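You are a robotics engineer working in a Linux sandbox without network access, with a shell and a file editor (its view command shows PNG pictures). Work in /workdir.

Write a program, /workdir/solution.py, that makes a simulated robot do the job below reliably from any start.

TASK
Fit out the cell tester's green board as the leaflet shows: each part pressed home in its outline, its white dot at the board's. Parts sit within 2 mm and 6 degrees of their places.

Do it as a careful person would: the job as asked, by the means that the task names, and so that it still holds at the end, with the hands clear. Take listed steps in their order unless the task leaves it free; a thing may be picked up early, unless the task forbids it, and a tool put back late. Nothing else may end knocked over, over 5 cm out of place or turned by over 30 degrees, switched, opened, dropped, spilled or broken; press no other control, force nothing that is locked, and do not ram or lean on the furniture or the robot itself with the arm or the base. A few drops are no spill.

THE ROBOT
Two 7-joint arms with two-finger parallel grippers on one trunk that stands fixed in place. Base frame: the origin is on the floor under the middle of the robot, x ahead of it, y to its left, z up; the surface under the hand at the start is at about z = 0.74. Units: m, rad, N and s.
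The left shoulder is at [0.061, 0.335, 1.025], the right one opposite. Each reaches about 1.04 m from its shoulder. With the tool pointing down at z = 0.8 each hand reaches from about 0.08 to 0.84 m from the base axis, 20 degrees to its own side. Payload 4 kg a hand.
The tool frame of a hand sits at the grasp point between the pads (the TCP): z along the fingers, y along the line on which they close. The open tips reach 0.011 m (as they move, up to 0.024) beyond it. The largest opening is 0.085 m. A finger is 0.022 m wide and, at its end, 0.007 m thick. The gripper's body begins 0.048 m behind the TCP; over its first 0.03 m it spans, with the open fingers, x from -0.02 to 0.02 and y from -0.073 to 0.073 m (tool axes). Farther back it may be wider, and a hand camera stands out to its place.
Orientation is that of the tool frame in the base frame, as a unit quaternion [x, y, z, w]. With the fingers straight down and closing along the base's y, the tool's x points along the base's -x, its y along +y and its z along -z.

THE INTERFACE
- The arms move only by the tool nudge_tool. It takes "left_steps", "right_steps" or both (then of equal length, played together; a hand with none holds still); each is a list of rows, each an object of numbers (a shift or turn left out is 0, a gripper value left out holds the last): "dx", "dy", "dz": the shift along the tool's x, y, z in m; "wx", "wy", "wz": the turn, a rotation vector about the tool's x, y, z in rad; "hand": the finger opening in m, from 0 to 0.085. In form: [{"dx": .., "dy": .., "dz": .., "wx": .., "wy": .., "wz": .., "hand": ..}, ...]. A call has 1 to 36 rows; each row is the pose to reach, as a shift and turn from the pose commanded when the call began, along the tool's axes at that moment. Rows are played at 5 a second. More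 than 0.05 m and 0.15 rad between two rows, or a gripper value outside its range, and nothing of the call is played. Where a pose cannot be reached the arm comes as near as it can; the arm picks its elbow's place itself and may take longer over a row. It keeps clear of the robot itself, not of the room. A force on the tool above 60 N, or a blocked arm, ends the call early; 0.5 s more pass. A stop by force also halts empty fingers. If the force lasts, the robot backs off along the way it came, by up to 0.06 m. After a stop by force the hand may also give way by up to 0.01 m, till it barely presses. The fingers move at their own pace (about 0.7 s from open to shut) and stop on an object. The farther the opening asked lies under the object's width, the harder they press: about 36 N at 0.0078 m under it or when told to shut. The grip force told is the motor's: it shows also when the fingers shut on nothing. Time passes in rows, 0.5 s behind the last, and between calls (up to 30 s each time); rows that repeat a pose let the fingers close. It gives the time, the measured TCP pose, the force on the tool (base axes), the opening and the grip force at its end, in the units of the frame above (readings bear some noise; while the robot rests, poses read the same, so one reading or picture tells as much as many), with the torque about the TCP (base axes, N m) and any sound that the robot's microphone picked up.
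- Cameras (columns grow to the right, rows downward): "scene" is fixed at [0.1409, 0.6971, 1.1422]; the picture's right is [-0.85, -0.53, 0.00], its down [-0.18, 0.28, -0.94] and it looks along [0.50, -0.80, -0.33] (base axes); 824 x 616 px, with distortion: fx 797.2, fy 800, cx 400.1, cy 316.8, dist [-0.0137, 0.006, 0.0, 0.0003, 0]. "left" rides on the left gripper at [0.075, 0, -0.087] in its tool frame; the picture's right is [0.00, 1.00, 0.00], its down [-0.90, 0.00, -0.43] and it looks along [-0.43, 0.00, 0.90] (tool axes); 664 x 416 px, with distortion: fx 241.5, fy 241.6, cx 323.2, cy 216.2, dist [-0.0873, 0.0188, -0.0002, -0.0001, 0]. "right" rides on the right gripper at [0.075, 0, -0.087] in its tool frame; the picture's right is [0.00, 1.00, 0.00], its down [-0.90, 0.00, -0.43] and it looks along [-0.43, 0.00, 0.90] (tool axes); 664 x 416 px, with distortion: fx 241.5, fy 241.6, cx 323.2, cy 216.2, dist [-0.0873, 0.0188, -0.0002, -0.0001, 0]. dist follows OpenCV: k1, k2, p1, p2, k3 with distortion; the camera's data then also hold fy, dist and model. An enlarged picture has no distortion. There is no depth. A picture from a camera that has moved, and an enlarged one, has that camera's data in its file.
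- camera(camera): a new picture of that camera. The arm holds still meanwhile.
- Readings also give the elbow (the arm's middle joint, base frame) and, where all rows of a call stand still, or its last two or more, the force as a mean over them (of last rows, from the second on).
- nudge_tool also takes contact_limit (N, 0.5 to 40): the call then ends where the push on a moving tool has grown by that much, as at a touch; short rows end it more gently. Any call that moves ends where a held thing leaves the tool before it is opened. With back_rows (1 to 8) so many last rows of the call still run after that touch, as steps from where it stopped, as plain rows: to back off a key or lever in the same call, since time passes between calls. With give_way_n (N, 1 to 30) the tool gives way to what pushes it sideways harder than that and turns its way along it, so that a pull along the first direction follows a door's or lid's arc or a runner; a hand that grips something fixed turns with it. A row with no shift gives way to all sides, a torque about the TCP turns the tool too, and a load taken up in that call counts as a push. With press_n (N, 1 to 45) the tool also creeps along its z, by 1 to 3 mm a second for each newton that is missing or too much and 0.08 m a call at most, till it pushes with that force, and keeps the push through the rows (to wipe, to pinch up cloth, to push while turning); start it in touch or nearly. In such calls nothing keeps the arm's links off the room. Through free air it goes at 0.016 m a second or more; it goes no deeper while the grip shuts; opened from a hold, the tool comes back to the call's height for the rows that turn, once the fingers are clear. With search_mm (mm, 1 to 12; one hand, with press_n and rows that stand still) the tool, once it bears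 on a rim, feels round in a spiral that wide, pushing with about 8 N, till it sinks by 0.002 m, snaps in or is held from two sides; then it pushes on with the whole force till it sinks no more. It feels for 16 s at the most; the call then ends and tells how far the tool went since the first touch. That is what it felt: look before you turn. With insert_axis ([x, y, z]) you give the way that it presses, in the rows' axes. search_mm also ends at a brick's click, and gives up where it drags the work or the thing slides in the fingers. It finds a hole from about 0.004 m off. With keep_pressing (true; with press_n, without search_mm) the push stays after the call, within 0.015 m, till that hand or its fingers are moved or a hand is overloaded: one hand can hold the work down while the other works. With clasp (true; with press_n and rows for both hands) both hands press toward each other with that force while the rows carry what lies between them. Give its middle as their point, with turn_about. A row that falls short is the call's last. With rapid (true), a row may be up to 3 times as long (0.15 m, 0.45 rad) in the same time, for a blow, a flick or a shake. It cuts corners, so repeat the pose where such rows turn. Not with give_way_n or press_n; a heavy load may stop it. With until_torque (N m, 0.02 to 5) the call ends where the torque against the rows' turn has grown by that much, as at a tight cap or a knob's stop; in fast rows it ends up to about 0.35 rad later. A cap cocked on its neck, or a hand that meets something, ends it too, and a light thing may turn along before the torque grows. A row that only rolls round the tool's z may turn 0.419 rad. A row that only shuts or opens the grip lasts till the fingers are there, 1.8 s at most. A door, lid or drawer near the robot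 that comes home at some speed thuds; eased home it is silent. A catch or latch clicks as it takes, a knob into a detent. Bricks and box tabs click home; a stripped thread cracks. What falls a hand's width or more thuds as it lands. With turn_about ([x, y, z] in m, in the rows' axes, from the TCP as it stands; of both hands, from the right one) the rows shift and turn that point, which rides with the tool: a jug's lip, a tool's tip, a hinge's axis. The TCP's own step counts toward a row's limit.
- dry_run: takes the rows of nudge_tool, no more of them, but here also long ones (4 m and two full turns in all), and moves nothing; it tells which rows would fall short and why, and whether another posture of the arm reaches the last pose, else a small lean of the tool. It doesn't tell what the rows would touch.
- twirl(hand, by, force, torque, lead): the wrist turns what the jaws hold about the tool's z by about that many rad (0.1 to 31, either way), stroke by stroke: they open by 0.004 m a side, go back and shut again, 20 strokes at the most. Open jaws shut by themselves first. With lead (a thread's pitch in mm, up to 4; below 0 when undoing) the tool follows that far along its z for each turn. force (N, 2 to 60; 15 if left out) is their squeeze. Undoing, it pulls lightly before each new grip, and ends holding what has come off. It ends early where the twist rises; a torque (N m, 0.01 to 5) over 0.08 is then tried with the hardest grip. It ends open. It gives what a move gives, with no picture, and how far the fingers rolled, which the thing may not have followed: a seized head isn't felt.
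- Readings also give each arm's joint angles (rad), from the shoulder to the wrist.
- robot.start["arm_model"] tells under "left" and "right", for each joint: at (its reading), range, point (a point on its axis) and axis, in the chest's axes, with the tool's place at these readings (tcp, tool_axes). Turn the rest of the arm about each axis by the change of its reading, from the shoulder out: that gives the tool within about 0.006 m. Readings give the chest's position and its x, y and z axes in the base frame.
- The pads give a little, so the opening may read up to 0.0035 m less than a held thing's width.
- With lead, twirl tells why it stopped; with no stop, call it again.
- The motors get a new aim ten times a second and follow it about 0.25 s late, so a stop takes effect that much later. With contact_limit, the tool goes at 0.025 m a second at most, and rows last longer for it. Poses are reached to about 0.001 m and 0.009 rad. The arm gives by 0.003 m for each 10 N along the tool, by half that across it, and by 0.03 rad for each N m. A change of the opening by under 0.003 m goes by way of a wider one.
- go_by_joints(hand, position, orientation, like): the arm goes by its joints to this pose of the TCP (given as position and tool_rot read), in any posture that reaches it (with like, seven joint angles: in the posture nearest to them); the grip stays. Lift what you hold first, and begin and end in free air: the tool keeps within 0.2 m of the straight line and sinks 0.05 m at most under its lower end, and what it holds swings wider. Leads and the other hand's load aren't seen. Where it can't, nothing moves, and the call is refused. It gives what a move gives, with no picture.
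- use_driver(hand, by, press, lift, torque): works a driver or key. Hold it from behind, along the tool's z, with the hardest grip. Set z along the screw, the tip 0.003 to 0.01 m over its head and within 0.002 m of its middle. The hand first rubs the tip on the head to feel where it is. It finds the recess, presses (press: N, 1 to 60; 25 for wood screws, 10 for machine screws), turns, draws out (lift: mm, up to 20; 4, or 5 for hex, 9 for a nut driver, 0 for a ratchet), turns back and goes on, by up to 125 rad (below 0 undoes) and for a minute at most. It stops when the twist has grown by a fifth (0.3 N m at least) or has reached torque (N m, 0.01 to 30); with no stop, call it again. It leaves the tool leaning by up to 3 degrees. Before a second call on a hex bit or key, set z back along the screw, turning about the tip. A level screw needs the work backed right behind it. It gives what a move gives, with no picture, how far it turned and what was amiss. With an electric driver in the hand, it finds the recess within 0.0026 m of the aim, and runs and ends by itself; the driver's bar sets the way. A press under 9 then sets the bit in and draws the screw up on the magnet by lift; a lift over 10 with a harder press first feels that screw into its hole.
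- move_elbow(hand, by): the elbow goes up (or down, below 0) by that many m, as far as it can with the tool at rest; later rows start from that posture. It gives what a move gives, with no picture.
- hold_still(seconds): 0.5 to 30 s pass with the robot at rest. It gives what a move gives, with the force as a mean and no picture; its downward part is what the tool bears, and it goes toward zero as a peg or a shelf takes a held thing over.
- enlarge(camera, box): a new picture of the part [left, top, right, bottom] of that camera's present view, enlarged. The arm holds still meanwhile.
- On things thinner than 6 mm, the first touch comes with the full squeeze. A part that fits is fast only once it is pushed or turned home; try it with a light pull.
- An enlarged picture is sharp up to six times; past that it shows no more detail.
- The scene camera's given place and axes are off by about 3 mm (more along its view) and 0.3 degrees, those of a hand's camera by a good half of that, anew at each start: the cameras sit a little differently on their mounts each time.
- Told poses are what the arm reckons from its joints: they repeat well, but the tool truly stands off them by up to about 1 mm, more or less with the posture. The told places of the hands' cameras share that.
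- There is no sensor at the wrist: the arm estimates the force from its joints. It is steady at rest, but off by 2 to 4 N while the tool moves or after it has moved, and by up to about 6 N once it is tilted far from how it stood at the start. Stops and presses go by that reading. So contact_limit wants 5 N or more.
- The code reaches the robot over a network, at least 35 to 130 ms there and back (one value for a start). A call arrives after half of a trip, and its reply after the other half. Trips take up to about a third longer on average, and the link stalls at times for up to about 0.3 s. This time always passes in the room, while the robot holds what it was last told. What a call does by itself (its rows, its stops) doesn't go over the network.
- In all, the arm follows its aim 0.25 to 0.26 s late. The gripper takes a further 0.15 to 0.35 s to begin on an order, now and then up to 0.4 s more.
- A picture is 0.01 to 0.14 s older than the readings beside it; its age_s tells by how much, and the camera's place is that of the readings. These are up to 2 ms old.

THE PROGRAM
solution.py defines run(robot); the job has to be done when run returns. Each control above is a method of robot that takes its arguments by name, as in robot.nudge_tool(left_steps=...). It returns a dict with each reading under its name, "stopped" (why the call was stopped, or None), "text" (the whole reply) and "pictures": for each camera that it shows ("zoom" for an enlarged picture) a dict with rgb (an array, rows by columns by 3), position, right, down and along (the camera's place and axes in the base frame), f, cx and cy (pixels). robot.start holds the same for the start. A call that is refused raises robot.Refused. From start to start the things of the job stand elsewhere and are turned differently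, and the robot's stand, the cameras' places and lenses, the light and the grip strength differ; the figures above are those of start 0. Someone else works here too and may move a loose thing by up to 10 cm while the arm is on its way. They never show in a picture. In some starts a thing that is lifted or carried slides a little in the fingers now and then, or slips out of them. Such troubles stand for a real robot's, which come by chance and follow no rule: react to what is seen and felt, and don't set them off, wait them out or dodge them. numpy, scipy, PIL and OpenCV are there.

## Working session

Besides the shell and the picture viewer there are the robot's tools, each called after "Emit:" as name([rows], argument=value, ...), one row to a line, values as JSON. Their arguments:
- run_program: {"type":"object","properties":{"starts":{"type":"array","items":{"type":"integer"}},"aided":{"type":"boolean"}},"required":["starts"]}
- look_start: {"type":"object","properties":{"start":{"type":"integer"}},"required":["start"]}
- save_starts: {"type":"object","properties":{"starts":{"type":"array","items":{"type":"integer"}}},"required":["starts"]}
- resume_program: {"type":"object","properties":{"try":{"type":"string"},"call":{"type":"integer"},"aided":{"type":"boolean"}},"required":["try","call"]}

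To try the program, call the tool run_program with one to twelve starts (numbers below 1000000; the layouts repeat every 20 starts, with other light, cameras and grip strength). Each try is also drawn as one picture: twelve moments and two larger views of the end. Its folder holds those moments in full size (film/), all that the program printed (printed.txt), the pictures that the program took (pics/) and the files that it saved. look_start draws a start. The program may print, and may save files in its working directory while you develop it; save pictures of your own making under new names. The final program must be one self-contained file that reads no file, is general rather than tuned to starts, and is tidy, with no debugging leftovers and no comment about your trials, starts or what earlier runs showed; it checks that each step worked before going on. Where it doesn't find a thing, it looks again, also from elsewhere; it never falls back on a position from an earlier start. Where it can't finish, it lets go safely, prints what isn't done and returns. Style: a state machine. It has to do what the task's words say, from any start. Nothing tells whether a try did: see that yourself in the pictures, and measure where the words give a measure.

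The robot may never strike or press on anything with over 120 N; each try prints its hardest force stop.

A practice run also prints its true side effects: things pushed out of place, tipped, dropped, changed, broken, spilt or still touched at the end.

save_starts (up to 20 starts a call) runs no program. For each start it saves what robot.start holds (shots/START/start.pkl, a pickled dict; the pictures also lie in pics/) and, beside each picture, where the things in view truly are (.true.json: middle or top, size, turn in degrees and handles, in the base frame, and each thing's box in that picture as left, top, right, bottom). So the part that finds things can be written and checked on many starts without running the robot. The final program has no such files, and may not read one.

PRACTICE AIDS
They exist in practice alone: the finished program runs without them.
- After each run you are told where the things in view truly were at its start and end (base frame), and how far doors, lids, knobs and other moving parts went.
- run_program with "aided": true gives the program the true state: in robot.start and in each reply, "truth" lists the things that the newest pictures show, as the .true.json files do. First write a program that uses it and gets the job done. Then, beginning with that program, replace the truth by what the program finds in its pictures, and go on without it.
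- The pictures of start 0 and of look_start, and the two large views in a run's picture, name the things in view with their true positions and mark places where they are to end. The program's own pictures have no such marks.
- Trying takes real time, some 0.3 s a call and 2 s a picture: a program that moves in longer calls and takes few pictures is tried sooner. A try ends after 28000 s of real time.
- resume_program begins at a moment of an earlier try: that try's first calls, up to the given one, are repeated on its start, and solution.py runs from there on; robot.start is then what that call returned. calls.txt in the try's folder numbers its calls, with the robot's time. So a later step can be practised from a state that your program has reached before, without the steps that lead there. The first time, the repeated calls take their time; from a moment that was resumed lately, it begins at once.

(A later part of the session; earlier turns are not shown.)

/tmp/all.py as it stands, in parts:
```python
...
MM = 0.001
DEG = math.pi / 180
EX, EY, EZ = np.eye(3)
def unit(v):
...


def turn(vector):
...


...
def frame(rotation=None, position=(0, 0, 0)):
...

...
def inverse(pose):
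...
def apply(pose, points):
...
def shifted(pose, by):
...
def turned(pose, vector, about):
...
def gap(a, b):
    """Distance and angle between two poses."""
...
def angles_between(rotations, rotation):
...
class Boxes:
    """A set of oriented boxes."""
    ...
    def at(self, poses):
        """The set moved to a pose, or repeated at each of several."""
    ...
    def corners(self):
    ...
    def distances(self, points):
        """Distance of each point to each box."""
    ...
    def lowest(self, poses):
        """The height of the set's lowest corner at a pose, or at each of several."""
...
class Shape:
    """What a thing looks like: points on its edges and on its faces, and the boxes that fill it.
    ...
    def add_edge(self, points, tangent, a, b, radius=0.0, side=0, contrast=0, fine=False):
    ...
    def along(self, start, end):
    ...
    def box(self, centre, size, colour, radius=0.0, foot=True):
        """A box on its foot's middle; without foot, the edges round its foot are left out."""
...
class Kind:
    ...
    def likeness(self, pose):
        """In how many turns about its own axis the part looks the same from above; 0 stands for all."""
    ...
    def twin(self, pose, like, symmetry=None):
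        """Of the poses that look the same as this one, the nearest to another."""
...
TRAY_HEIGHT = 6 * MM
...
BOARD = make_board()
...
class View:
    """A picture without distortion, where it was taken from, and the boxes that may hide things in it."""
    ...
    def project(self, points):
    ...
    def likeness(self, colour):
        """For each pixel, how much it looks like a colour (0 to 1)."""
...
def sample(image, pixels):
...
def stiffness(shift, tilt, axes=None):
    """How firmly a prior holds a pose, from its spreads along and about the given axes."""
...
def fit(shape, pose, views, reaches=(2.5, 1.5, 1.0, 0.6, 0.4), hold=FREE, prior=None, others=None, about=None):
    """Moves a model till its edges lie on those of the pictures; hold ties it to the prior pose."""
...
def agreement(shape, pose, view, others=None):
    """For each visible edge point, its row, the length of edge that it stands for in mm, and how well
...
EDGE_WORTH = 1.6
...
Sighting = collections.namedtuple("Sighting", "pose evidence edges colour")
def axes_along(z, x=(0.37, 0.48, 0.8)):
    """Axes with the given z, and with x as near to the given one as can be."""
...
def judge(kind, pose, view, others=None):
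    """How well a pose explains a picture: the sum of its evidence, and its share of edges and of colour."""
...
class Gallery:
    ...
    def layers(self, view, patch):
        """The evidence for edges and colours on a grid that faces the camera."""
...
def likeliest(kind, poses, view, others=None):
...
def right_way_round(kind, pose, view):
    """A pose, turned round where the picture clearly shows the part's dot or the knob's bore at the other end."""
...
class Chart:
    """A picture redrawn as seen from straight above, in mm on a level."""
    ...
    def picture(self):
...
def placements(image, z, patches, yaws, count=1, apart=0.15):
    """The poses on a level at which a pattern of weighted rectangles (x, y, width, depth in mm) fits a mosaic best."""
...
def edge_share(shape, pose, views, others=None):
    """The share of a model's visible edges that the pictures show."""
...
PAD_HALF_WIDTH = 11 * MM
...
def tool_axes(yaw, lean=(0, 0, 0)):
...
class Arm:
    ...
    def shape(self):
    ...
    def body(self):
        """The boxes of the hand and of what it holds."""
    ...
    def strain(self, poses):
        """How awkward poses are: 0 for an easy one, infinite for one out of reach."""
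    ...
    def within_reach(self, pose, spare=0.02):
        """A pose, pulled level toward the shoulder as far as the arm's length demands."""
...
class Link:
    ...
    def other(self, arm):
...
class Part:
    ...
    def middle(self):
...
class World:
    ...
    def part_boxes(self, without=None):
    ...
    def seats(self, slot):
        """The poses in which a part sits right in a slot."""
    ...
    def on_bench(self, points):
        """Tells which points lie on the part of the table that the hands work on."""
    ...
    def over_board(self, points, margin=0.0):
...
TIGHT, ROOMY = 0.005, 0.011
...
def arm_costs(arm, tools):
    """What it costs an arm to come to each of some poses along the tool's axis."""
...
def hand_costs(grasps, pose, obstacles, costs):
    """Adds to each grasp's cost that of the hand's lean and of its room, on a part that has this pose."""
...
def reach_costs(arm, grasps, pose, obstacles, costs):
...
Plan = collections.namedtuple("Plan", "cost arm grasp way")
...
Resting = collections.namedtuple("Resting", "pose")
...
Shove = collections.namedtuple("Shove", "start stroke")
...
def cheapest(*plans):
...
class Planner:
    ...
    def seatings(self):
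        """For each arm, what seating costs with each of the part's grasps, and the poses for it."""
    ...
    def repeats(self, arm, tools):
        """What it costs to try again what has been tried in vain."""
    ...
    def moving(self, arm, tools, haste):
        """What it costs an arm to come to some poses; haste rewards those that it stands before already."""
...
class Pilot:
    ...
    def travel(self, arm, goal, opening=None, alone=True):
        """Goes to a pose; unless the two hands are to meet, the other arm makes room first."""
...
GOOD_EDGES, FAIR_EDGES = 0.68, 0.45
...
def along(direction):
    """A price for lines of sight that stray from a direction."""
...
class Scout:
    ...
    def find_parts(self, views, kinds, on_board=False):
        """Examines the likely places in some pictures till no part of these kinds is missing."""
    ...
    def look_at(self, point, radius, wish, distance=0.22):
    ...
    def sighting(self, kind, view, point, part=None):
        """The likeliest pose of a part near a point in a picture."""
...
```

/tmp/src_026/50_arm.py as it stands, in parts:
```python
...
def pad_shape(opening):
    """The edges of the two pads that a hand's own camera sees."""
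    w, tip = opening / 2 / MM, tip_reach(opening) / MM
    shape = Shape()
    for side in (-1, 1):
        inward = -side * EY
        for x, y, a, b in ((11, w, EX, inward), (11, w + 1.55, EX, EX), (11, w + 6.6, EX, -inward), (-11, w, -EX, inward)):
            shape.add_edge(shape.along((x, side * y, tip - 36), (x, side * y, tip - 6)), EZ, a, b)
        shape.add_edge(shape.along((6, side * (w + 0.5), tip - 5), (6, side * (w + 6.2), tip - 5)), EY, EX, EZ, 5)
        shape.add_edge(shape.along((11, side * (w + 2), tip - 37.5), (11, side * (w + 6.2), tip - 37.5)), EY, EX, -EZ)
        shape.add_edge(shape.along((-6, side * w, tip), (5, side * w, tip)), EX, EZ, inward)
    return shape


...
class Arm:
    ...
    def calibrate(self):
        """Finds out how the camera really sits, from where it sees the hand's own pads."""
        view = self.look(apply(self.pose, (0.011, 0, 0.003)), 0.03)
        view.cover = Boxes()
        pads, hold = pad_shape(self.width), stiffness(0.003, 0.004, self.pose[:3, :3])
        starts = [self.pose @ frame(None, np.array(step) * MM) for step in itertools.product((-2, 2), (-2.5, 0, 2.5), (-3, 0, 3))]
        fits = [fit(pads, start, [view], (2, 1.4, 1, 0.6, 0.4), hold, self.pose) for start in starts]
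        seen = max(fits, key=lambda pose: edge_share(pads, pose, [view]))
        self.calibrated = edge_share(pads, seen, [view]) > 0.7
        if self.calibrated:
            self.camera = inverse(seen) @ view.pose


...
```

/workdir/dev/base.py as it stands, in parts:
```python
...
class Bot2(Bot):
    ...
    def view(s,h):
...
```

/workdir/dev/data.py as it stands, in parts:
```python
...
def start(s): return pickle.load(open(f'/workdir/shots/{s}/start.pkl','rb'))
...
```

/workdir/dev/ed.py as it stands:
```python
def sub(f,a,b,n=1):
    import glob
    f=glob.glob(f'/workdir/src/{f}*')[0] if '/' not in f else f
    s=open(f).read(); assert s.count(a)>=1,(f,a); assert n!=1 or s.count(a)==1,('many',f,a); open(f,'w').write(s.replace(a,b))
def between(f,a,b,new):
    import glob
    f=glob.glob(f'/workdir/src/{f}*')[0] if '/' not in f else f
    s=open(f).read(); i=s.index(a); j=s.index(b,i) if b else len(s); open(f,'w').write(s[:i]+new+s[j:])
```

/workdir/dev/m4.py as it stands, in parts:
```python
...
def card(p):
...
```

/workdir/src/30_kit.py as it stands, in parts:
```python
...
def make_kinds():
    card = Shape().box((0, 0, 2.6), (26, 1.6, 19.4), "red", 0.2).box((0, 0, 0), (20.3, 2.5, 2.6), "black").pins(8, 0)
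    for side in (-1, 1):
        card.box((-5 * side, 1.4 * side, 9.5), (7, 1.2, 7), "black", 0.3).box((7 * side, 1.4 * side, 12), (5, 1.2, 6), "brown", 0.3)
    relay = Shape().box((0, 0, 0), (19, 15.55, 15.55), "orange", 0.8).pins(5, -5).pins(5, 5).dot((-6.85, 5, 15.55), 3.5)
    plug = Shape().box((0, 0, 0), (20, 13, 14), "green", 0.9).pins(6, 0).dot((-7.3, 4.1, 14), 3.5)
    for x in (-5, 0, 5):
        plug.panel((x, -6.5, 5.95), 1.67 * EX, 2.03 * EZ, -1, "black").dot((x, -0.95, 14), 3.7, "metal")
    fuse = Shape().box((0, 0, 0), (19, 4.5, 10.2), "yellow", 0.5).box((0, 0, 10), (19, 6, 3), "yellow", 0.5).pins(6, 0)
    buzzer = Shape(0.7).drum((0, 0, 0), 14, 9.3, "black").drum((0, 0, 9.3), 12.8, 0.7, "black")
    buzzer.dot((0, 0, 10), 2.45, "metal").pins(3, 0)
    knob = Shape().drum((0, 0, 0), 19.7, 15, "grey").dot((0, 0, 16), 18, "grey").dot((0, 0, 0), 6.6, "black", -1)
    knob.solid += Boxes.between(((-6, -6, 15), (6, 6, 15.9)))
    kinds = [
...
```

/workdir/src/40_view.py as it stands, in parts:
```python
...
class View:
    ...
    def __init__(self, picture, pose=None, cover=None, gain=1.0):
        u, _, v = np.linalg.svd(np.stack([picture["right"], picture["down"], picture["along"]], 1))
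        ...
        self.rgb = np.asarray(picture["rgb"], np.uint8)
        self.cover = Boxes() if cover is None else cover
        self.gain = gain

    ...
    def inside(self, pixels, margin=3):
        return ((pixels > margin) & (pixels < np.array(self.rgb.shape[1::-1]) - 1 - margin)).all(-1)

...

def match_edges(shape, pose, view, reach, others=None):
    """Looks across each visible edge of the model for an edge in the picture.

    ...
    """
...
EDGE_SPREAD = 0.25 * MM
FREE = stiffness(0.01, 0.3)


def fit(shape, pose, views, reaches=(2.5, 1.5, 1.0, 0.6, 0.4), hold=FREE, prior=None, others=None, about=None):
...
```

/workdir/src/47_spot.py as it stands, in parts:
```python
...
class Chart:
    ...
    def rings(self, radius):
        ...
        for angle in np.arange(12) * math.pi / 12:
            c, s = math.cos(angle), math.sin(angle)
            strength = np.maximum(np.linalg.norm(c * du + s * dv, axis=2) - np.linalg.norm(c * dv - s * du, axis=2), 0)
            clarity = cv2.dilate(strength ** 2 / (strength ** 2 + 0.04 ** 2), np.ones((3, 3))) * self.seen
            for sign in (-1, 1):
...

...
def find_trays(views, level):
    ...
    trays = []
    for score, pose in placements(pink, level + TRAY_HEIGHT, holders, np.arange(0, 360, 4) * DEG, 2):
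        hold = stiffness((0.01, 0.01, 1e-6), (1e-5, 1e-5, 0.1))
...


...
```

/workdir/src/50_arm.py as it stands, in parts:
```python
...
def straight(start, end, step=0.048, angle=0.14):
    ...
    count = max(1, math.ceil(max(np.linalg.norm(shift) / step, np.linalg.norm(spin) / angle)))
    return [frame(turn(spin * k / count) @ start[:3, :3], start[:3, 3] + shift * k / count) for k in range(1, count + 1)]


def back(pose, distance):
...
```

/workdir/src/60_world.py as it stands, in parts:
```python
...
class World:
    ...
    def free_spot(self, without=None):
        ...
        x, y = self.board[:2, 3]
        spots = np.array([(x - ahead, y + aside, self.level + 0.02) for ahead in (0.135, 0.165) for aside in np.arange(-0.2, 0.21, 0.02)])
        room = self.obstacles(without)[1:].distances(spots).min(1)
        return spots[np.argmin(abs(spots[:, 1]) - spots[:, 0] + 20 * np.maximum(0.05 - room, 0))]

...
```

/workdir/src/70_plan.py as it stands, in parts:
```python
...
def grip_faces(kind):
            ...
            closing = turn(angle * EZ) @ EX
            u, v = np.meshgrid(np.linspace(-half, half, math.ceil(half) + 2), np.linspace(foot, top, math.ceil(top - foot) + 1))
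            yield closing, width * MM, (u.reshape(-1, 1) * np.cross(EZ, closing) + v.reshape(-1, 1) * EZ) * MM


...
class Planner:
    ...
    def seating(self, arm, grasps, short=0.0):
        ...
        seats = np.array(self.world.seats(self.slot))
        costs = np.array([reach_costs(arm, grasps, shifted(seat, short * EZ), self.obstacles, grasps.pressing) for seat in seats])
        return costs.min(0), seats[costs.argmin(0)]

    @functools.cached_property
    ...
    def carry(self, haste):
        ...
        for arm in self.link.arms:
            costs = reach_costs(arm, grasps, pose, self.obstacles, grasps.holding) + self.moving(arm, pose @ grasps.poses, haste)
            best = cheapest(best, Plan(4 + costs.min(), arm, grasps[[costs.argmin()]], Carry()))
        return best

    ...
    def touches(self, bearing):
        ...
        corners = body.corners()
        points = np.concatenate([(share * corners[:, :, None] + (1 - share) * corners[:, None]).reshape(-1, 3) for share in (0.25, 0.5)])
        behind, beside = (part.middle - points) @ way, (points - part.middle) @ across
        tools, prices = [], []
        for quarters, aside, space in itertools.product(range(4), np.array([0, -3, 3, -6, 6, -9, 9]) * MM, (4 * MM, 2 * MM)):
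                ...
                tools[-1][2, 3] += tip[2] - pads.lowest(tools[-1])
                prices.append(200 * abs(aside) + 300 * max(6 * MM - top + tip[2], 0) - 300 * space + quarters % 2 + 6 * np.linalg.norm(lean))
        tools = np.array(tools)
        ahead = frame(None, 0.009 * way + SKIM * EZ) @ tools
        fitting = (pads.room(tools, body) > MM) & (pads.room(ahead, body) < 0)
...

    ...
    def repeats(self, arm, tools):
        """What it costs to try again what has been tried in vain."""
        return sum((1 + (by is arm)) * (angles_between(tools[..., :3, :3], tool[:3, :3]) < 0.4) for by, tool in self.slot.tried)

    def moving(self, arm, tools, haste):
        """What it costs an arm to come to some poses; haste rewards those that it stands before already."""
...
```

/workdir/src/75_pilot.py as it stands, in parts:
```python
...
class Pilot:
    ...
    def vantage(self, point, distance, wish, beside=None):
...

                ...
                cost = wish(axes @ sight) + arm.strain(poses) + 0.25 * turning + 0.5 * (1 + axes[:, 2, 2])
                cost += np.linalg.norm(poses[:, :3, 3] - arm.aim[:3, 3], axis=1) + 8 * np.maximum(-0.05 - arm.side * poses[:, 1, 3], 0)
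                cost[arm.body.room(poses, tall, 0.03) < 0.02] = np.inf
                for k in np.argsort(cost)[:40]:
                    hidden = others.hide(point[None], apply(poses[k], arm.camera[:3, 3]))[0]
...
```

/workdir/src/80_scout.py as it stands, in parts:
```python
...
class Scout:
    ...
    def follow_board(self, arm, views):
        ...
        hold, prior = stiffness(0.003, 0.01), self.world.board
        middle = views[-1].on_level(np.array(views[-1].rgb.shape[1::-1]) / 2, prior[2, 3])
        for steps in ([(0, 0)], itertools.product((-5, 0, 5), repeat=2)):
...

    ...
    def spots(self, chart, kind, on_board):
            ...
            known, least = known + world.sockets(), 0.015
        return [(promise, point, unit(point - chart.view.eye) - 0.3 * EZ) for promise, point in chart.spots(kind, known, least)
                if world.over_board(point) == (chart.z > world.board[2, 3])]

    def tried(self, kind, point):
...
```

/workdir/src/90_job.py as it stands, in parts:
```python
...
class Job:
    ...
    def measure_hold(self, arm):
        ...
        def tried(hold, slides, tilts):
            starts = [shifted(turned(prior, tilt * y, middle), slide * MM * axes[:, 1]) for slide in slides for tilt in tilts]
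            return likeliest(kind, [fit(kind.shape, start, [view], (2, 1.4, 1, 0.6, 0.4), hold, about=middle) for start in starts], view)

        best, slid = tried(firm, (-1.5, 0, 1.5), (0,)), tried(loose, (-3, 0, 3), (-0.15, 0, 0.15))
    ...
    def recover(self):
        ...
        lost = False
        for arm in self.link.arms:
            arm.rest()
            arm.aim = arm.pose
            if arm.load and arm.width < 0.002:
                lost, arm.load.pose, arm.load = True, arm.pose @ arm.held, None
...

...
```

```bash
cd /workdir/dev; cat > /tmp/e2.py <<'EOF'
import glob
R={}
def r(f,n,text): R.setdefault(f,{})[n]=text.strip('\n')
r('20',29,'''
        areas = np.full((len(points), 1), area / len(points))
        rows = np.hstack([points * MM, np.broadcast_to(normal, points.shape), areas])''')
r('20',114,'''
            points = self.along(centre + a - reach, centre + a + reach)
            self.add_edge(points, unit(b), normal, normal, contrast=contrast)''')
r('30',67,'''
        card.box((-5 * side, 1.4 * side, 9.5), (7, 1.2, 7), "black", 0.3)
        card.box((7 * side, 1.4 * side, 12), (5, 1.2, 6), "brown", 0.3)''')
r('40',121,'''
    height = np.linalg.norm(slope, axis=2)
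    height = np.where(contrast != 0, np.maximum(-contrast * slope.sum(2), 0) / math.sqrt(3), height)''')
r('45',47,'''
        level = np.stack([np.cos(bearings), np.sin(bearings), 0 * heights], 1)
        eyes = level * np.sqrt(1 - heights ** 2)[:, None] + heights[:, None] * EZ''')
r('45',64,'''
            areas = (areas * np.where(colours == "white", 2, 1))[kept]
            weights = np.concatenate([EDGE_WORTH * lengths, areas]).astype(np.float32)''')
r('45',74,'''
        half = self.REACH + self.PLAY
        steps = (np.arange(fine * (2 * half + 1)) - fine * half - 1) * self.cell / fine''')
r('45',83,'''
            strength = edge_strength(du, dv, angle) / level''')
r('45',84,'''
            clarity = cv2.dilate(strength ** 2 / (strength ** 2 + 0.05 ** 2), np.ones((2, 2)))
            layers.append(cv2.GaussianBlur(clarity, (0, 0), 1.5) - 0.3)''')
r('45',86,'''
            par = {"grey": 0.85, "white": 0.35}.get(colour, 0.5)
            layers.append(cv2.blur(sample(view.likeness(colour), pixels), (fine, fine)) - par)''')
r('45',173,'''
    sightings = (Sighting(pose, *judge(kind, pose, view, others)) for pose in poses)
    return max(sightings, key=lambda sighting: sighting.evidence)''')
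r('45',196,'''
    fits = [fit(kind.shape, start, [view], CLOSING_IN, hold, pose, about=middle) for start in starts]
    return likeliest(kind, fits, view)''')
r('45',207,'''
    disc = cv2.getStructuringElement(cv2.MORPH_ELLIPSE, (width, width))
    gold = cv2.morphologyEx(rgb[..., 0] - rgb[..., 2], cv2.MORPH_TOPHAT, disc)''')
r('45',209,'''
    length = 6 * pose[:3, 2] @ axes[:, 0]
    grid = np.stack(np.meshgrid(np.arange(-1.1, length + 1.1, 0.08), np.arange(-1.1, 1.11, 0.08)), 2)''')
r('47',119,'''
    parts = [agreement(shape, pose, view, others) for view in views]
    _, lengths, marks = (np.concatenate(column) for column in zip(*parts))''')
r('47',136,'''
        near = sorted(views, key=lambda view: np.linalg.norm(view.project(pose[:3, 3])[0] - view.size / 2))[:3]''')
r('47',150,'''
    paper = ((grey - 0.5) * seen * behind).astype(np.float32)
    score, foot = placements(paper, level, margin, np.arange(-40, 41, 2) * DEG)[0]''')
r('50',33,'''
        shape.add_edge(shape.along((11, side * (w + 2), heel), (11, side * (w + 6.2), heel)), EY, EX, -EZ)''')
r('50',66,'''
    return [frame(turn(spin * k / count) @ start[:3, :3], start[:3, 3] + shift * k / count)
            for k in range(1, count + 1)]''')
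r('50',181,'''
            spins = (spin + 2 * math.pi * k * unit(spin) for k in (0, -1, 1))
            before = min(spins, key=lambda way: np.linalg.norm(way - before))''')
r('50',267,'''
        steps = itertools.product((-2, 2), (-2.5, 0, 2.5), (-3, 0, 3))
        starts = [self.pose @ frame(None, np.array(step) * MM) for step in steps]''')
r('50',298,'''
    rgb = cv2.undistort(picture["rgb"], lens, np.array(picture.get("dist", [0.0] * 5)), None, ideal)
    return View(dict(picture, rgb=rgb))''')
r('60',51,'''
        self.parts = [other for other in self.parts if other.seated or other.kind.radius > 0.8 * part.kind.radius
                      or boxes.distances(other.middle).min() > 0.004]''')
r('60',50,'DEL')
r('60',68,'''
        table = Boxes(frame(None, (0.9, 0, self.level - 0.05)), (0.65, 1.2, 0.05))
        boxes = table + self.leaflet + BOARD.solid.at(self.board)''')
r('60',76,'''
        alike = [part for part in self.parts if part is not without and part.kind.colour == kind.colour]
        return sum((part.kind.boxes.at(part.pose) for part in alike), Boxes())''')
r('60',84,'''
        spots = np.array([(x - ahead, y + aside, self.level + 0.02)
                          for ahead in (0.135, 0.165) for aside in np.arange(-0.2, 0.21, 0.02)])''')
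r('60',116,'''
            inside = abs(apply(inverse(tray), points)[..., :2]) < np.array([110, 95]) * MM - margin
            heights = heights + TRAY_HEIGHT * inside.all(-1)''')
r('70',51,'''
    sideways = 10 * abs(place[:2] @ axes[:2, 0])
    return holding, 1.5 * holding + poorly_seen + (aside / 4) ** 2 + (slant / 0.55) ** 2 + sideways''')
r('70',60,'''
            u, v = np.meshgrid(np.linspace(-half, half, math.ceil(half) + 2),
                               np.linspace(foot, top, math.ceil(top - foot) + 1))''')
r('70',84,'''
    """Ways to pinch a part that has this pose by its outermost corners or edges, good only for carrying it."""''')
r('70',98,'''
                height = tip[2] - PAD_HALF_WIDTH * abs(math.sin(lean)) - corners[:, 2].min()
                depth = min(height / math.cos(lean), 7 * MM)''')
r('70',171,'''
        costs = np.array([reach_costs(arm, grasps, shifted(seat, short * EZ), self.obstacles, grasps.pressing)
                          for seat in seats])''')
r('70',179,'''
        distinct = seats[:self.part.kind.symmetry or 1]
        hands = np.array([hand_costs(grasps, seat, self.obstacles, lowest) for seat in distinct])''')
r('70',193,'''
        heights = self.world.level + np.array([0.07, 0.11])
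        places = np.array(list(itertools.product((x - 0.115, x - 0.15), (-0.08, 0, 0.08), heights)))''')
r('70',201,'''
            room = min(grasp.room(poses[k], self.obstacles)[0] for grasp in (given, taken))
            if np.isfinite(cost[k]) and room >= 0.01:''')
r('70',256,'''
            again = {arm: (reach[arm] + values[:, None]).min(0) + grasps.holding + self.resting_cost for arm in reach}
            onward = {arm: np.minimum(self.seatings[arm][0], again[arm]) for arm in reach}''')
r('70',257,'DEL')
r('70',287,'''
            costs = reach_costs(arm, grasps, pose, self.obstacles, grasps.holding)
            costs += self.moving(arm, pose @ grasps.poses, haste)''')
r('70',297,'''
            free = np.minimum.accumulate(room) > min(room[0], MM) - 0.5 * MM
            free &= self.world.on_bench(part.middle + strokes)''')
r('70',308,'''
        points = np.concatenate([(share * corners[:, :, None] + (1 - share) * corners[:, None]).reshape(-1, 3)
                                 for share in (0.25, 0.5)])''')
r('70',311,'''
        asides = np.array([0, -3, 3, -6, 6, -9, 9]) * MM
        for quarters, aside, space in itertools.product(range(4), asides, (4 * MM, 2 * MM)):''')
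r('70',318,'''
            foot = np.array([a * way + b * across for a in (-depth, depth, 0.02) for b in (-breadth, breadth)])
            floor = self.world.floor(tip + foot).max()''')
r('70',323,'''
                prices.append(200 * abs(aside) + 300 * max(6 * MM - top + tip[2], 0) - 300 * space
                              + quarters % 2 + 6 * np.linalg.norm(lean))''')
r('70',346,'''
                    for arm in self.link.arms:
                        effort = arm_costs(arm, way).max() + self.repeats(arm, tools[k])
                        best = cheapest(best, Plan(cost + effort, arm, None, Shove(tools[k], stroke)))''')
r('70',347,'DEL')
r('70',352,'''
        return sum((1 + (by is arm)) * (angles_between(tools[..., :3, :3], tool[:3, :3]) < 0.4)
                   for by, tool in self.slot.tried)''')
r('75',104,'''
            facing_way = turn(bearing * DEG * EZ) @ turn(arm.side * rise * DEG * EX) @ (arm.side * EY)
            axes = axes_along(facing_way) @ turn(spin * DEG * EZ)''')
r('75',106,'''
                place = world.board[0, 3] - ahead, arm.side * 0.03, world.level + height
                tools.append(frame(axes, place) @ inverse(arm.held))''')
r('75',109,'''
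        lean = np.arccos(np.clip(-tools[:, 2, 2], -1, 1))
        costs = costs + arm.strain(tools) + (lean / 1.3) ** 2 + abs(tools[:, 2, 1])''')
r('75',125,'''
            axes = [tool_axes(yaw * DEG, lean) for yaw in range(0, 360, 30) for lean in tilts]
            axes = np.array([arm.aim[:3, :3], *axes])''')
r('75',130,'''
                cost += np.linalg.norm(poses[:, :3, 3] - arm.aim[:3, 3], axis=1)
                cost += 8 * np.maximum(-0.05 - arm.side * poses[:, 1, 3], 0)''')
r('80',41,'''
        pose = frame(tool_axes(arm.side * math.pi / 2), (x, y, level + 0.21))
        self.pilot.travel(arm, arm.within_reach(pose, 0.03), 0.06)''')
r('80',56,'''
        hold, others = stiffness(0.01, (1e-5, 1e-5, 0.1)), self.world.part_boxes()
        fits = [fit(BOARD, start @ frame(None, step), views, (6, 4, 2.5, 1.5, 1, 0.6), hold, others=others)''')
r('80',55,'DEL')
r('80',109,'''
        return [(promise, point, unit(point - chart.view.eye) - 0.3 * EZ)
                for promise, point in chart.spots(kind, known, least)''')
r('80',160,'''
        others = world.part_boxes() + BOARD.solid.at(world.board)
        hold = stiffness((0.003, 0.003, 1e-6), (1e-5, 1e-5, 0.005))''')
r('80',163,'''
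                steps = itertools.product((0, -6, 6), repeat=2)
                starts = [prior @ frame(None, np.array([*step, 0]) * MM) for step in steps]
                fits = [fit(tray, start, [view], (3, 2, 1.4, 1, 0.6), hold, prior, others, point) for start in starts]''')
r('80',164,'DEL')
r('80',165,'''
                shares = [edge_share(tray, pose, [view], others) - 10 * gap(pose, prior)[0] for pose in fits]''')
r('80',166,'''
                if max(shares) > FAIR_EDGES:''')
r('80',167,'''
                    world.trays[k] = tray, fits[np.argmax(shares)]''')
r('80',181,'''
            spots = [spot for _, spot in Chart(view, aim[2]).spots(kind, known, 0.15)]
            spots = [spot for spot in spots if np.linalg.norm(spot - aim) < 0.02]''')
r('80',272,'''
            views = [self.look_at(point, 0.14, along(slant - EZ), 0.3) for slant in (0.7 * EX, aside)]
            self.find_parts(views, [kind], on_board)''')
r('90',14,'''
    spares = 0.014, ROOMY, 0.009, 0.007, TIGHT
    return next(spare for spare in spares if grasp.room(pose, obstacles, spare)[0] > wanted)''')
r('90',85,'''

        def turn_order(part):
            return part.troubles // 2 - self.world.over_board(part.middle) - part.middle[1] - (part is self.part)

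        self.part = min(parts, key=turn_order)''')
R['90'][85]='\n'+R['90'][85]
r('90',166,'''
                aside = (inverse(arm.pose) @ tool)[:3, 3] * (1, 0, 1)
                arm.held = arm.taken = frame(None, aside) @ inverse(grasp.poses[0])''')
r('90',205,'''
        firm = stiffness((0.0005, 0.002, 0.0003), (0.008, 0.02, 0.02), axes)
        loose = stiffness((0.0005, 0.003, 0.002), (0.15, 0.02, 0.02), axes)''')
r('90',208,'''
            starts = [shifted(turned(prior, tilt * y, middle), slide * MM * axes[:, 1])
                      for slide in slides for tilt in tilts]''')
r('90',209,'''
            fits = [fit(kind.shape, start, [view], CLOSING_IN, hold, about=middle) for start in starts]
            return likeliest(kind, fits, view)''')
r('90',214,'''
        strayed = np.linalg.norm(apply(best.pose, kind.middle) - middle) > 0.002
        if strayed or slid.edges > best.edges + 0.06 and slid.evidence > best.evidence:''')
r('90',218,'''
        pose = kind.twin(best.pose, tool @ before, 0) if kind.round else right_way_round(kind, best.pose, view)
        arm.held = inverse(tool) @ pose''')
r('90',232,'''
        ways = {Seating: self.align if self.part.sure else self.show, Handover: self.hand_over, Resting: self.set_down}
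        return ways[type(plan.way)]''')
r('90',284,'''
        pose = shifted(pose, (self.world.level - arm.body.lowest(pose @ inverse(arm.held))) * EZ)
        self.plan = self.plan._replace(way=Resting(pose))''')
import sys
for f,d in R.items():
    p=glob.glob(f'/workdir/src/{f}_*')[0]; L=open(p).read().split('\n')
    for n in sorted(d):
        if len(L[n-1])<=120: print('SHORT',f,n,L[n-1])
    if len(sys.argv)>1:
        for n in sorted(d,reverse=True):
            L[n-1:n]=[] if d[n]=='DEL' else [d[n]]
        open(p,'w').write('\n'.join(L))
EOF
python3 /tmp/e2.py
```

```text
SHORT 60 50         self.parts = [other for other in self.parts
SHORT 70 257                       for arm in self.link.arms}
SHORT 70 347                                             for arm in self.link.arms))
SHORT 80 55         hold = stiffness(0.01, (1e-5, 1e-5, 0.1))
SHORT 80 164                         for step in itertools.product((0, -6, 6), repeat=2)]
SHORT 80 166                 if share > FAIR_EDGES:
SHORT 80 167                     world.trays[k] = tray, fits[j]
```

```bash
cd /workdir/dev; python3 /tmp/e2.py go >/dev/null; cat > /tmp/e3.py <<'EOF'
from ed import *
sub('45_','''            c, s = math.cos(angle), math.sin(angle)
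            strength = edge_strength''','''            strength = edge_strength''')
sub('47_','''            strength = np.maximum(np.linalg.norm(c * du + s * dv, axis=2) - np.linalg.norm(c * dv - s * du, axis=2), 0)
''','''            strength = edge_strength(du, dv, angle)
''')
sub('40_','''def match_edges(''','''def edge_strength(du, dv, angle):
    """How much steeper some colour slopes are along a direction than across it."""
    c, s = math.cos(angle), math.sin(angle)
    return np.maximum(np.linalg.norm(c * du + s * dv, axis=2) - np.linalg.norm(c * dv - s * du, axis=2), 0)


def match_edges(''')
sub('40_','''FREE = stiffness(0.01, 0.3)
''','''FREE = stiffness(0.01, 0.3)
CLOSING_IN = 2, 1.4, 1, 0.6, 0.4
''')
sub('50_','''(2, 1.4, 1, 0.6, 0.4), hold''','''CLOSING_IN, hold''')
sub('40_','''        self.cover = Boxes() if cover''','''        self.size = np.array(self.rgb.shape[1::-1])
        self.cover = Boxes() if cover''')
sub('40_','''np.array(self.rgb.shape[1::-1]) - 1 - margin''','''self.size - 1 - margin''')
sub('80_','''np.array(views[-1].rgb.shape[1::-1]) / 2''','''views[-1].size / 2''')
sub('50_','''    shape = Shape()
    for side in (-1, 1):
        inward''','''    shape, heel = Shape(), tip - 37.5
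    for side in (-1, 1):
        inward''')
sub('50_','''        for x, y, a, b in ((11, w, EX, inward), (11, w + 1.55, EX, EX), (11, w + 6.6, EX, -inward), (-11, w, -EX, inward)):
''','''        lines = (11, w, EX, inward), (11, w + 1.55, EX, EX), (11, w + 6.6, EX, -inward), (-11, w, -EX, inward)
        for x, y, a, b in lines:
''') if False else None
sub('47_','''for score, pose in placements(pink''','''for _, pose in placements(pink''')
EOF
PYTHONPATH=$PYTHONPATH:/workdir/dev python3 /tmp/e3.py; cd ..; sed -n 22,38p src/50_arm.py; for f in src/*.py; do awk -v f=$(basename $f | cut -c1-2) 'length>120{print f":"NR":"$0}' $f; done; python3 dev/unused.py; diff -r /tmp/src_026 src | grep -c '^[<>]'
```

```text
    return Boxes.between(*sides, ((-20, -75, -100), (20, 75, -48)), ((-40, -45, -140), (40, 45, -62)),
                         ((-62, -22, -125), (-30, 22, -70)), ((-48, -48, -200), (90, 48, -135)),
                         ((-48, -48, -360), (48, 48, -200)), ((55, -24, -120), (102, 24, -78)))


def pad_shape(opening):
    """The edges of the two pads that a hand's own camera sees."""
    w, tip = opening / 2 / MM, tip_reach(opening) / MM
    shape, heel = Shape(), tip - 37.5
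    for side in (-1, 1):
        inward = -side * EY
        shape.add_edge(shape.along((11, side * (w + 2), heel), (11, side * (w + 6.2), heel)), EY, EX, -EZ)
            shape.add_edge(shape.along((x, side * y, tip - 36), (x, side * y, tip - 6)), EZ, a, b)
        shape.add_edge(shape.along((6, side * (w + 0.5), tip - 5), (6, side * (w + 6.2), tip - 5)), EY, EX, EZ, 5)
        shape.add_edge(shape.along((11, side * (w + 2), tip - 37.5), (11, side * (w + 6.2), tip - 37.5)), EY, EX, -EZ)
        shape.add_edge(shape.along((-6, side * w, tip), (5, side * w, tip)), EX, EZ, inward)
    return shape
278Traceback (most recent call last):
  File "/workdir/dev/unused.py", line 3, in <module>
    t=ast.parse(s)
    return compile(source, filename, mode, flags,
                   _feature_version=feature_version, optimize=optimize)
  File "<unknown>", line 1093
    shape.add_edge(shape.along((x, side * y, tip - 36), (x, side * y, tip - 6)), EZ, a, b)
IndentationError: unexpected indent
```

```bash
cd /workdir/dev; cat > /tmp/e4.py <<'EOF'
from ed import *
sub('50_','''        shape.add_edge(shape.along((11, side * (w + 2), heel), (11, side * (w + 6.2), heel)), EY, EX, -EZ)
''','''        lines = (11, w, EX, inward), (11, w + 1.55, EX, EX), (11, w + 6.6, EX, -inward), (-11, w, -EX, inward)
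        for x, y, a, b in lines:
''')
sub('50_','''(11, side * (w + 2), tip - 37.5), (11, side * (w + 6.2), tip - 37.5)''','''(11, side * (w + 2), heel), (11, side * (w + 6.2), heel)''')
EOF
PYTHONPATH=$PYTHONPATH:/workdir/dev python3 /tmp/e4.py; cd ..; python3 dev/unused.py; diff -r /tmp/src_026 src | grep  '^<' | sed 's/^< *//' | cut -c1-70
```

```text
rows = np.hstack([points * MM, np.broadcast_to(normal, points.shape), 
self.add_edge(self.along(centre + a - reach, centre + a + reach), unit
card.box((-5 * side, 1.4 * side, 9.5), (7, 1.2, 7), "black", 0.3).box(
return ((pixels > margin) & (pixels < np.array(self.rgb.shape[1::-1]) 
smooth[..., 0] *= 1 + 0.15 * ramp(smooth[..., 0], 246, 5)
height = np.where(contrast != 0, np.maximum(-contrast * slope.sum(2), 
eyes = np.stack([np.cos(bearings), np.sin(bearings), 0 * heights], 1) 
weights = np.concatenate([EDGE_WORTH * lengths, (areas * np.where(colo
steps = (np.arange(fine * (2 * (self.REACH + self.PLAY) + 1)) - fine *
c, s = math.cos(angle), math.sin(angle)
strength = np.maximum(np.linalg.norm(c * du + s * dv, axis=2) - np.lin
layers.append(cv2.GaussianBlur(cv2.dilate(strength ** 2 / (strength **
layers.append(cv2.blur(sample(view.likeness(colour), pixels), (fine, f
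return max((Sighting(pose, *judge(kind, pose, view, others)) for pose 
return likeliest(kind, [fit(kind.shape, start, [view], (2, 1.4, 1, 0.6
gold = cv2.morphologyEx(rgb[..., 0] - rgb[..., 2], cv2.MORPH_TOPHAT, c
grid = np.stack(np.meshgrid(np.arange(-1.1, 6 * pose[:3, 2] @ axes[:, 
strength = np.maximum(np.linalg.norm(c * du + s * dv, axis=2) - np.lin
_, lengths, marks = (np.concatenate(column) for column in zip(*(agreem
for score, pose in placements(pink, level + TRAY_HEIGHT, holders, np.a
near = sorted(views, key=lambda view: np.linalg.norm(view.project(pose
score, foot = placements(((grey - 0.5) * seen * behind).astype(np.floa
shape = Shape()
for x, y, a, b in ((11, w, EX, inward), (11, w + 1.55, EX, EX), (11, w
shape.add_edge(shape.along((11, side * (w + 2), tip - 37.5), (11, side
return [frame(turn(spin * k / count) @ start[:3, :3], start[:3, 3] + s
before = min((spin + 2 * math.pi * k * unit(spin) for k in (0, -1, 1))
starts = [self.pose @ frame(None, np.array(step) * MM) for step in ite
fits = [fit(pads, start, [view], (2, 1.4, 1, 0.6, 0.4), hold, self.pos
return View(dict(picture, rgb=cv2.undistort(picture["rgb"], lens, np.a
self.parts = [other for other in self.parts
if other.seated or other.kind.radius > 0.8 * part.kind.radius or boxes
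boxes = Boxes(frame(None, (0.9, 0, self.level - 0.05)), (0.65, 1.2, 0.
return sum((part.kind.boxes.at(part.pose) for part in self.parts if pa
spots = np.array([(x - ahead, y + aside, self.level + 0.02) for ahead 
heights = heights + TRAY_HEIGHT * (abs(apply(inverse(tray), points)[..
return holding, 1.5 * holding + poorly_seen + (aside / 4) ** 2 + (slan
u, v = np.meshgrid(np.linspace(-half, half, math.ceil(half) + 2), np.l
"""Ways to pinch a part that has this pose by its outermost corners or
depth = min((tip[2] - PAD_HALF_WIDTH * abs(math.sin(lean)) - corners[:
costs = np.array([reach_costs(arm, grasps, shifted(seat, short * EZ), 
hands = np.array([hand_costs(grasps, seat, self.obstacles, lowest) for
places = np.array(list(itertools.product((x - 0.115, x - 0.15), (-0.08
if np.isfinite(cost[k]) and min(grasp.room(poses[k], self.obstacles)[0
onward = {arm: np.minimum(self.seatings[arm][0], (reach[arm] + values[
for arm in self.link.arms}
costs = reach_costs(arm, grasps, pose, self.obstacles, grasps.holding)
free = (np.minimum.accumulate(room) > min(room[0], MM) - 0.5 * MM) & s
points = np.concatenate([(share * corners[:, :, None] + (1 - share) * 
for quarters, aside, space in itertools.product(range(4), np.array([0,
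floor = self.world.floor(tip + np.array([a * way + b * across for a in
prices.append(200 * abs(aside) + 300 * max(6 * MM - top + tip[2], 0) -
best = cheapest(best, *(Plan(cost + arm_costs(arm, way).max() + self.r
for arm in self.link.arms))
return sum((1 + (by is arm)) * (angles_between(tools[..., :3, :3], too
axes = axes_along(turn(bearing * DEG * EZ) @ turn(arm.side * rise * DE
tools.append(frame(axes, (world.board[0, 3] - ahead, arm.side * 0.03, 
costs = costs + arm.strain(tools) + (np.arccos(np.clip(-tools[:, 2, 2]
axes = np.array([arm.aim[:3, :3], *(tool_axes(yaw * DEG, lean) for yaw
cost += np.linalg.norm(poses[:, :3, 3] - arm.aim[:3, 3], axis=1) + 8 *
Lead = collections.namedtuple("Lead", "point sight tried")
self.pilot.travel(arm, arm.within_reach(frame(tool_axes(arm.side * mat
hold = stiffness(0.01, (1e-5, 1e-5, 0.1))
fits = [fit(BOARD, start @ frame(None, step), views, (6, 4, 2.5, 1.5, 
middle = views[-1].on_level(np.array(views[-1].rgb.shape[1::-1]) / 2, 
return [(promise, point, unit(point - chart.view.eye) - 0.3 * EZ) for 
for _, point, sight in sorted(spots[kind], key=lambda spot: -spot[0]):
if world.leaflet.distances(point).min() > 0.014 and all(np.linalg.norm
found.append(Lead(point, sight, []))
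leads[kind].insert(len(lead.tried) - 1, lead)
others, hold = world.part_boxes() + BOARD.solid.at(world.board), stiff
fits = [fit(tray, prior @ frame(None, np.array([*step, 0]) * MM), [vie
for step in itertools.product((0, -6, 6), repeat=2)]
share, j = max((edge_share(tray, pose, [view], others) - 10 * gap(pose
if share > FAIR_EDGES:
world.trays[k] = tray, fits[j]
spots = [spot for _, spot in Chart(view, aim[2]).spots(kind, known, 0.
point, sight, tried = lead
wish = along(sight) if kind.name == "card" and not tried else from_abo
tried.append(unit(point - view.eye))
if best.evidence > 0 and best.edges > (GOOD_EDGES - 0.05 * len(tried) 
return len(tried) < 3 and best.edges > 0.25 and best.colour > 0.4
if again.evidence > 0.95 * best.evidence or part.clarity > best.edges 
self.find_parts([self.look_at(point, 0.14, along(slant - EZ), 0.3) for
return next(spare for spare in (0.014, ROOMY, 0.009, 0.007, TIGHT) if 
self.part = min(parts, key=lambda part: part.troubles // 2 - self.worl
roomy = grasp.room(part.pose, self.world.obstacles(part))[0] > min(roo
if not free or skimming and not arm.lift(-0.004, 0.7 * MM, contact_lim
arm.lift(MM if skimming else 1.5 * MM)
arm.held = arm.taken = frame(None, (inverse(arm.pose) @ tool)[:3, 3] *
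firm, loose = stiffness((0.0005, 0.002, 0.0003), (0.008, 0.02, 0.02), 
starts = [shifted(turned(prior, tilt * y, middle), slide * MM * axes[:
return likeliest(kind, [fit(kind.shape, start, [view], (2, 1.4, 1, 0.6
if slid.edges > best.edges + 0.06 and slid.evidence > best.evidence or
arm.held = inverse(tool) @ (kind.twin(best.pose, tool @ before, 0) if 
return {Seating: self.align if self.part.sure else self.show, Handover
self.plan = self.plan._replace(way=Resting(shifted(pose, (self.world.l
```

```bash
cd /workdir; sed -i 's/    parts = \[agreement(shape, pose, view, others) for view in views\]/    found = [agreement(shape, pose, view, others) for view in views]/; s/for column in zip(\*parts))/for column in zip(*found))/' src/47_spot.py; dev/build.sh "_DROP=0.1; _LIMIT=3300"; cat dev/t8.py | head -40; cat dev/sum.py; cat dev/end.py
```

```text
2991 solution.py
from data import *
import time
class R:
    def __init__(s,st): s.start=st
D={**pickle.load(open('v/w0.pkl','rb')),**pickle.load(open('v/w10.pkl','rb'))}
def build(s):
    b,tr,lp,lh,parts=D[s]; W=World(b); W.trays=[(TRAYS[i],p) for i,p in tr]; W.leaflet=Boxes(lp,lh); W.parts=[Part(KINDS[n],P) for n,P in parts]
    W.trays=[(t,frame(levelled(p[:3,:3]),(*p[:2,3],W.level+TRAY_HEIGHT))) for t,p in W.trays]
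    for p in W.parts: p.pose=W.rested(p.kind,p.pose,p.middle+0.22*EZ)
    return W,Link(R(start(s)))
def desc(g,k):
    T=g.poses[0]; ax='x' if abs(T[0,1])>0.9 else 'y' if abs(T[1,1])>0.9 else 'r'
    return f'{ax}{np.degrees(np.arccos(-T[2,2])):.0f}'
def chain(W,L,part,slot):
    o=''; slot.rests=0
    for k in range(4):
        t=time.time(); cl=part.pose[2,:3] if abs(part.pose[2,2])<0.99 else EX
        p=Planner(W,L,part,slot,cl).from_table(); star=''
        if isinstance(p.way,Shove): return o+f' shove{p.cost:.1f} {p.way.stroke*1e3} h{(apply(p.way.start,tip_reach(0)*EZ)[2]-W.level)*1e3:.1f} {time.time()-t:.1f}s',1,0
        if not np.isfinite(p.cost): o+=' FAIL'; break
        o+=f' {p.arm.name[0]}{type(p.way).__name__[0]}{p.cost:.1f}{star}'+desc(p.grasp,part.kind)
        if isinstance(p.way,Handover): o+='>'+desc(p.way.grasp,part.kind)
        if time.time()-t>6: o+=f'({time.time()-t:.0f}s)'
        if not isinstance(p.way,Resting): break
        part.pose=p.way.pose; slot.rests+=1
    return o,k,p.cost
if __name__=='__main__':
  print({k:len(all_grasps(v)) for k,v in KINDS.items()})
  for s in map(int,sys.argv[1].split(',')):
    W,L=build(s); out=[]; t0=time.time()
    for slot in W.slots:
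        c=W.loose(slot.kind)
        if not c: out.append(slot.kind.name+' none'); continue
        part=max(c,key=lambda p:p.pose[1,3])
        o,k,c=chain(W,L,part,slot)
        part.pose=W.seats(slot)[0]; part.seated=True; slot.part=part
        if k or c>4 or '-a' in sys.argv: out.append(slot.kind.name[:4]+o)
    print(s,f'{time.time()-t0:.0f}s',' | '.join(out),flush=True)
"""sum.py run [slot filter] : one line a slot"""
import sys,re,glob
def short(path,only=None,limit=420):
    cur=None; rows={}; t0={}
    for l in open(path):
        m=re.match(r'\s*([\d.]+) #(\d+) (.*)',l)
        if not m: continue
        t,x=float(m[1]),m[3].strip()
        s=re.match(r'([A-Z_]{4,}) ?(\w*)$',x)
        if s:
            cur=s[2] or s[1]; t0.setdefault(cur,[t,t]); o={'APPROACH':'A','PICK':'P','INSPECT':'I','ALIGN':'AL','PRESS':'PR','ENTER':'E','VERIFY':'V','HAND_OVER':'H','SET_DOWN':'SD','RECOVER':'REC','PUT_ASIDE':'ASIDE'}.get(s[1],s[1])
        elif x.startswith('plan'): o=re.sub(r'plan (\w) (\w)\w+ (\S+) (\w+)@\[(.*?)\]( > (\w+)@\[(.*?)\])?.*',lambda m:f'{m[1]}{m[2]}{m[3]}:{m[4]}'+(f'>{m[7]}' if m[6] else ''),x)
        elif 'hold d' in x:
            d=re.search(r'\[(.*?)\] \[(.*?)\] e (\S+)',x); a=max(abs(float(v)) for v in d[1].split()); b=max(abs(float(v)) for v in d[2].split())
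            o=f'h{d[3][1:]}'+(f'({a:.1f},{b:.0f})' if a>1.2 or b>2.5 else '')+('f' if 'free' in x else '')
        elif 'sight' in x: o='s'+re.search(r' e (\S+)',x)[1][1:]
        elif 'search_mm' in x: o='SPIRAL'+(' snap' if 'snap' in x else '')
        elif ' seen ' in x and x[0]=='v': o=x.split()[-1]
        elif x.startswith('profile'): o='snap' if '*' in x else 'NOSNAP'
        elif x.startswith('!!!'): o='!'+x[12:50]
        elif 'heard' in x: o=re.search(r'heard: (.*)',x)[1][:20]
        elif 'dry-run' in x: o='dry'
        elif 'low elbow' in x: o='elbow'
        elif x.startswith('nudge') and 'stopped' in x or 'left the' in x: o='STOP'
        else: continue
        if cur: rows.setdefault(cur,[]).append(o); t0[cur][1]=t
    for k,v in rows.items():
        if not only or re.search(only,k): print(f'{k} {t0[k][0]:.0f}+{t0[k][1]-t0[k][0]:.0f}:',' '.join(v)[:limit])
if __name__=='__main__':
    for d in sorted(glob.glob(f'/workdir/runs/{sys.argv[1]}*')): print(d.split('/')[-1]); short(d+'/log.txt',sys.argv[2] if len(sys.argv)>2 else None,int(sys.argv[3]) if len(sys.argv)>3 else 420)
"""end.py RUNPREFIX: true end state, from the last truth seen of each part"""
import sys,pickle,glob,os,numpy as np
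for d in sorted(glob.glob(f'/workdir/runs/{sys.argv[1]}*')):
    V=pickle.load(open(d+'/views.pkl','rb')); T=[v['truth'] for v in V if v['truth']][-1]
    ps=[t for t in T if not any(k in t['name'] for k in('board','lead','leaflet'))]
    print(os.path.basename(d),len(ps),'tilts',sorted([(t['tilt'],t['name'].split()[0][:4]) for t in ps])[-3:])
```

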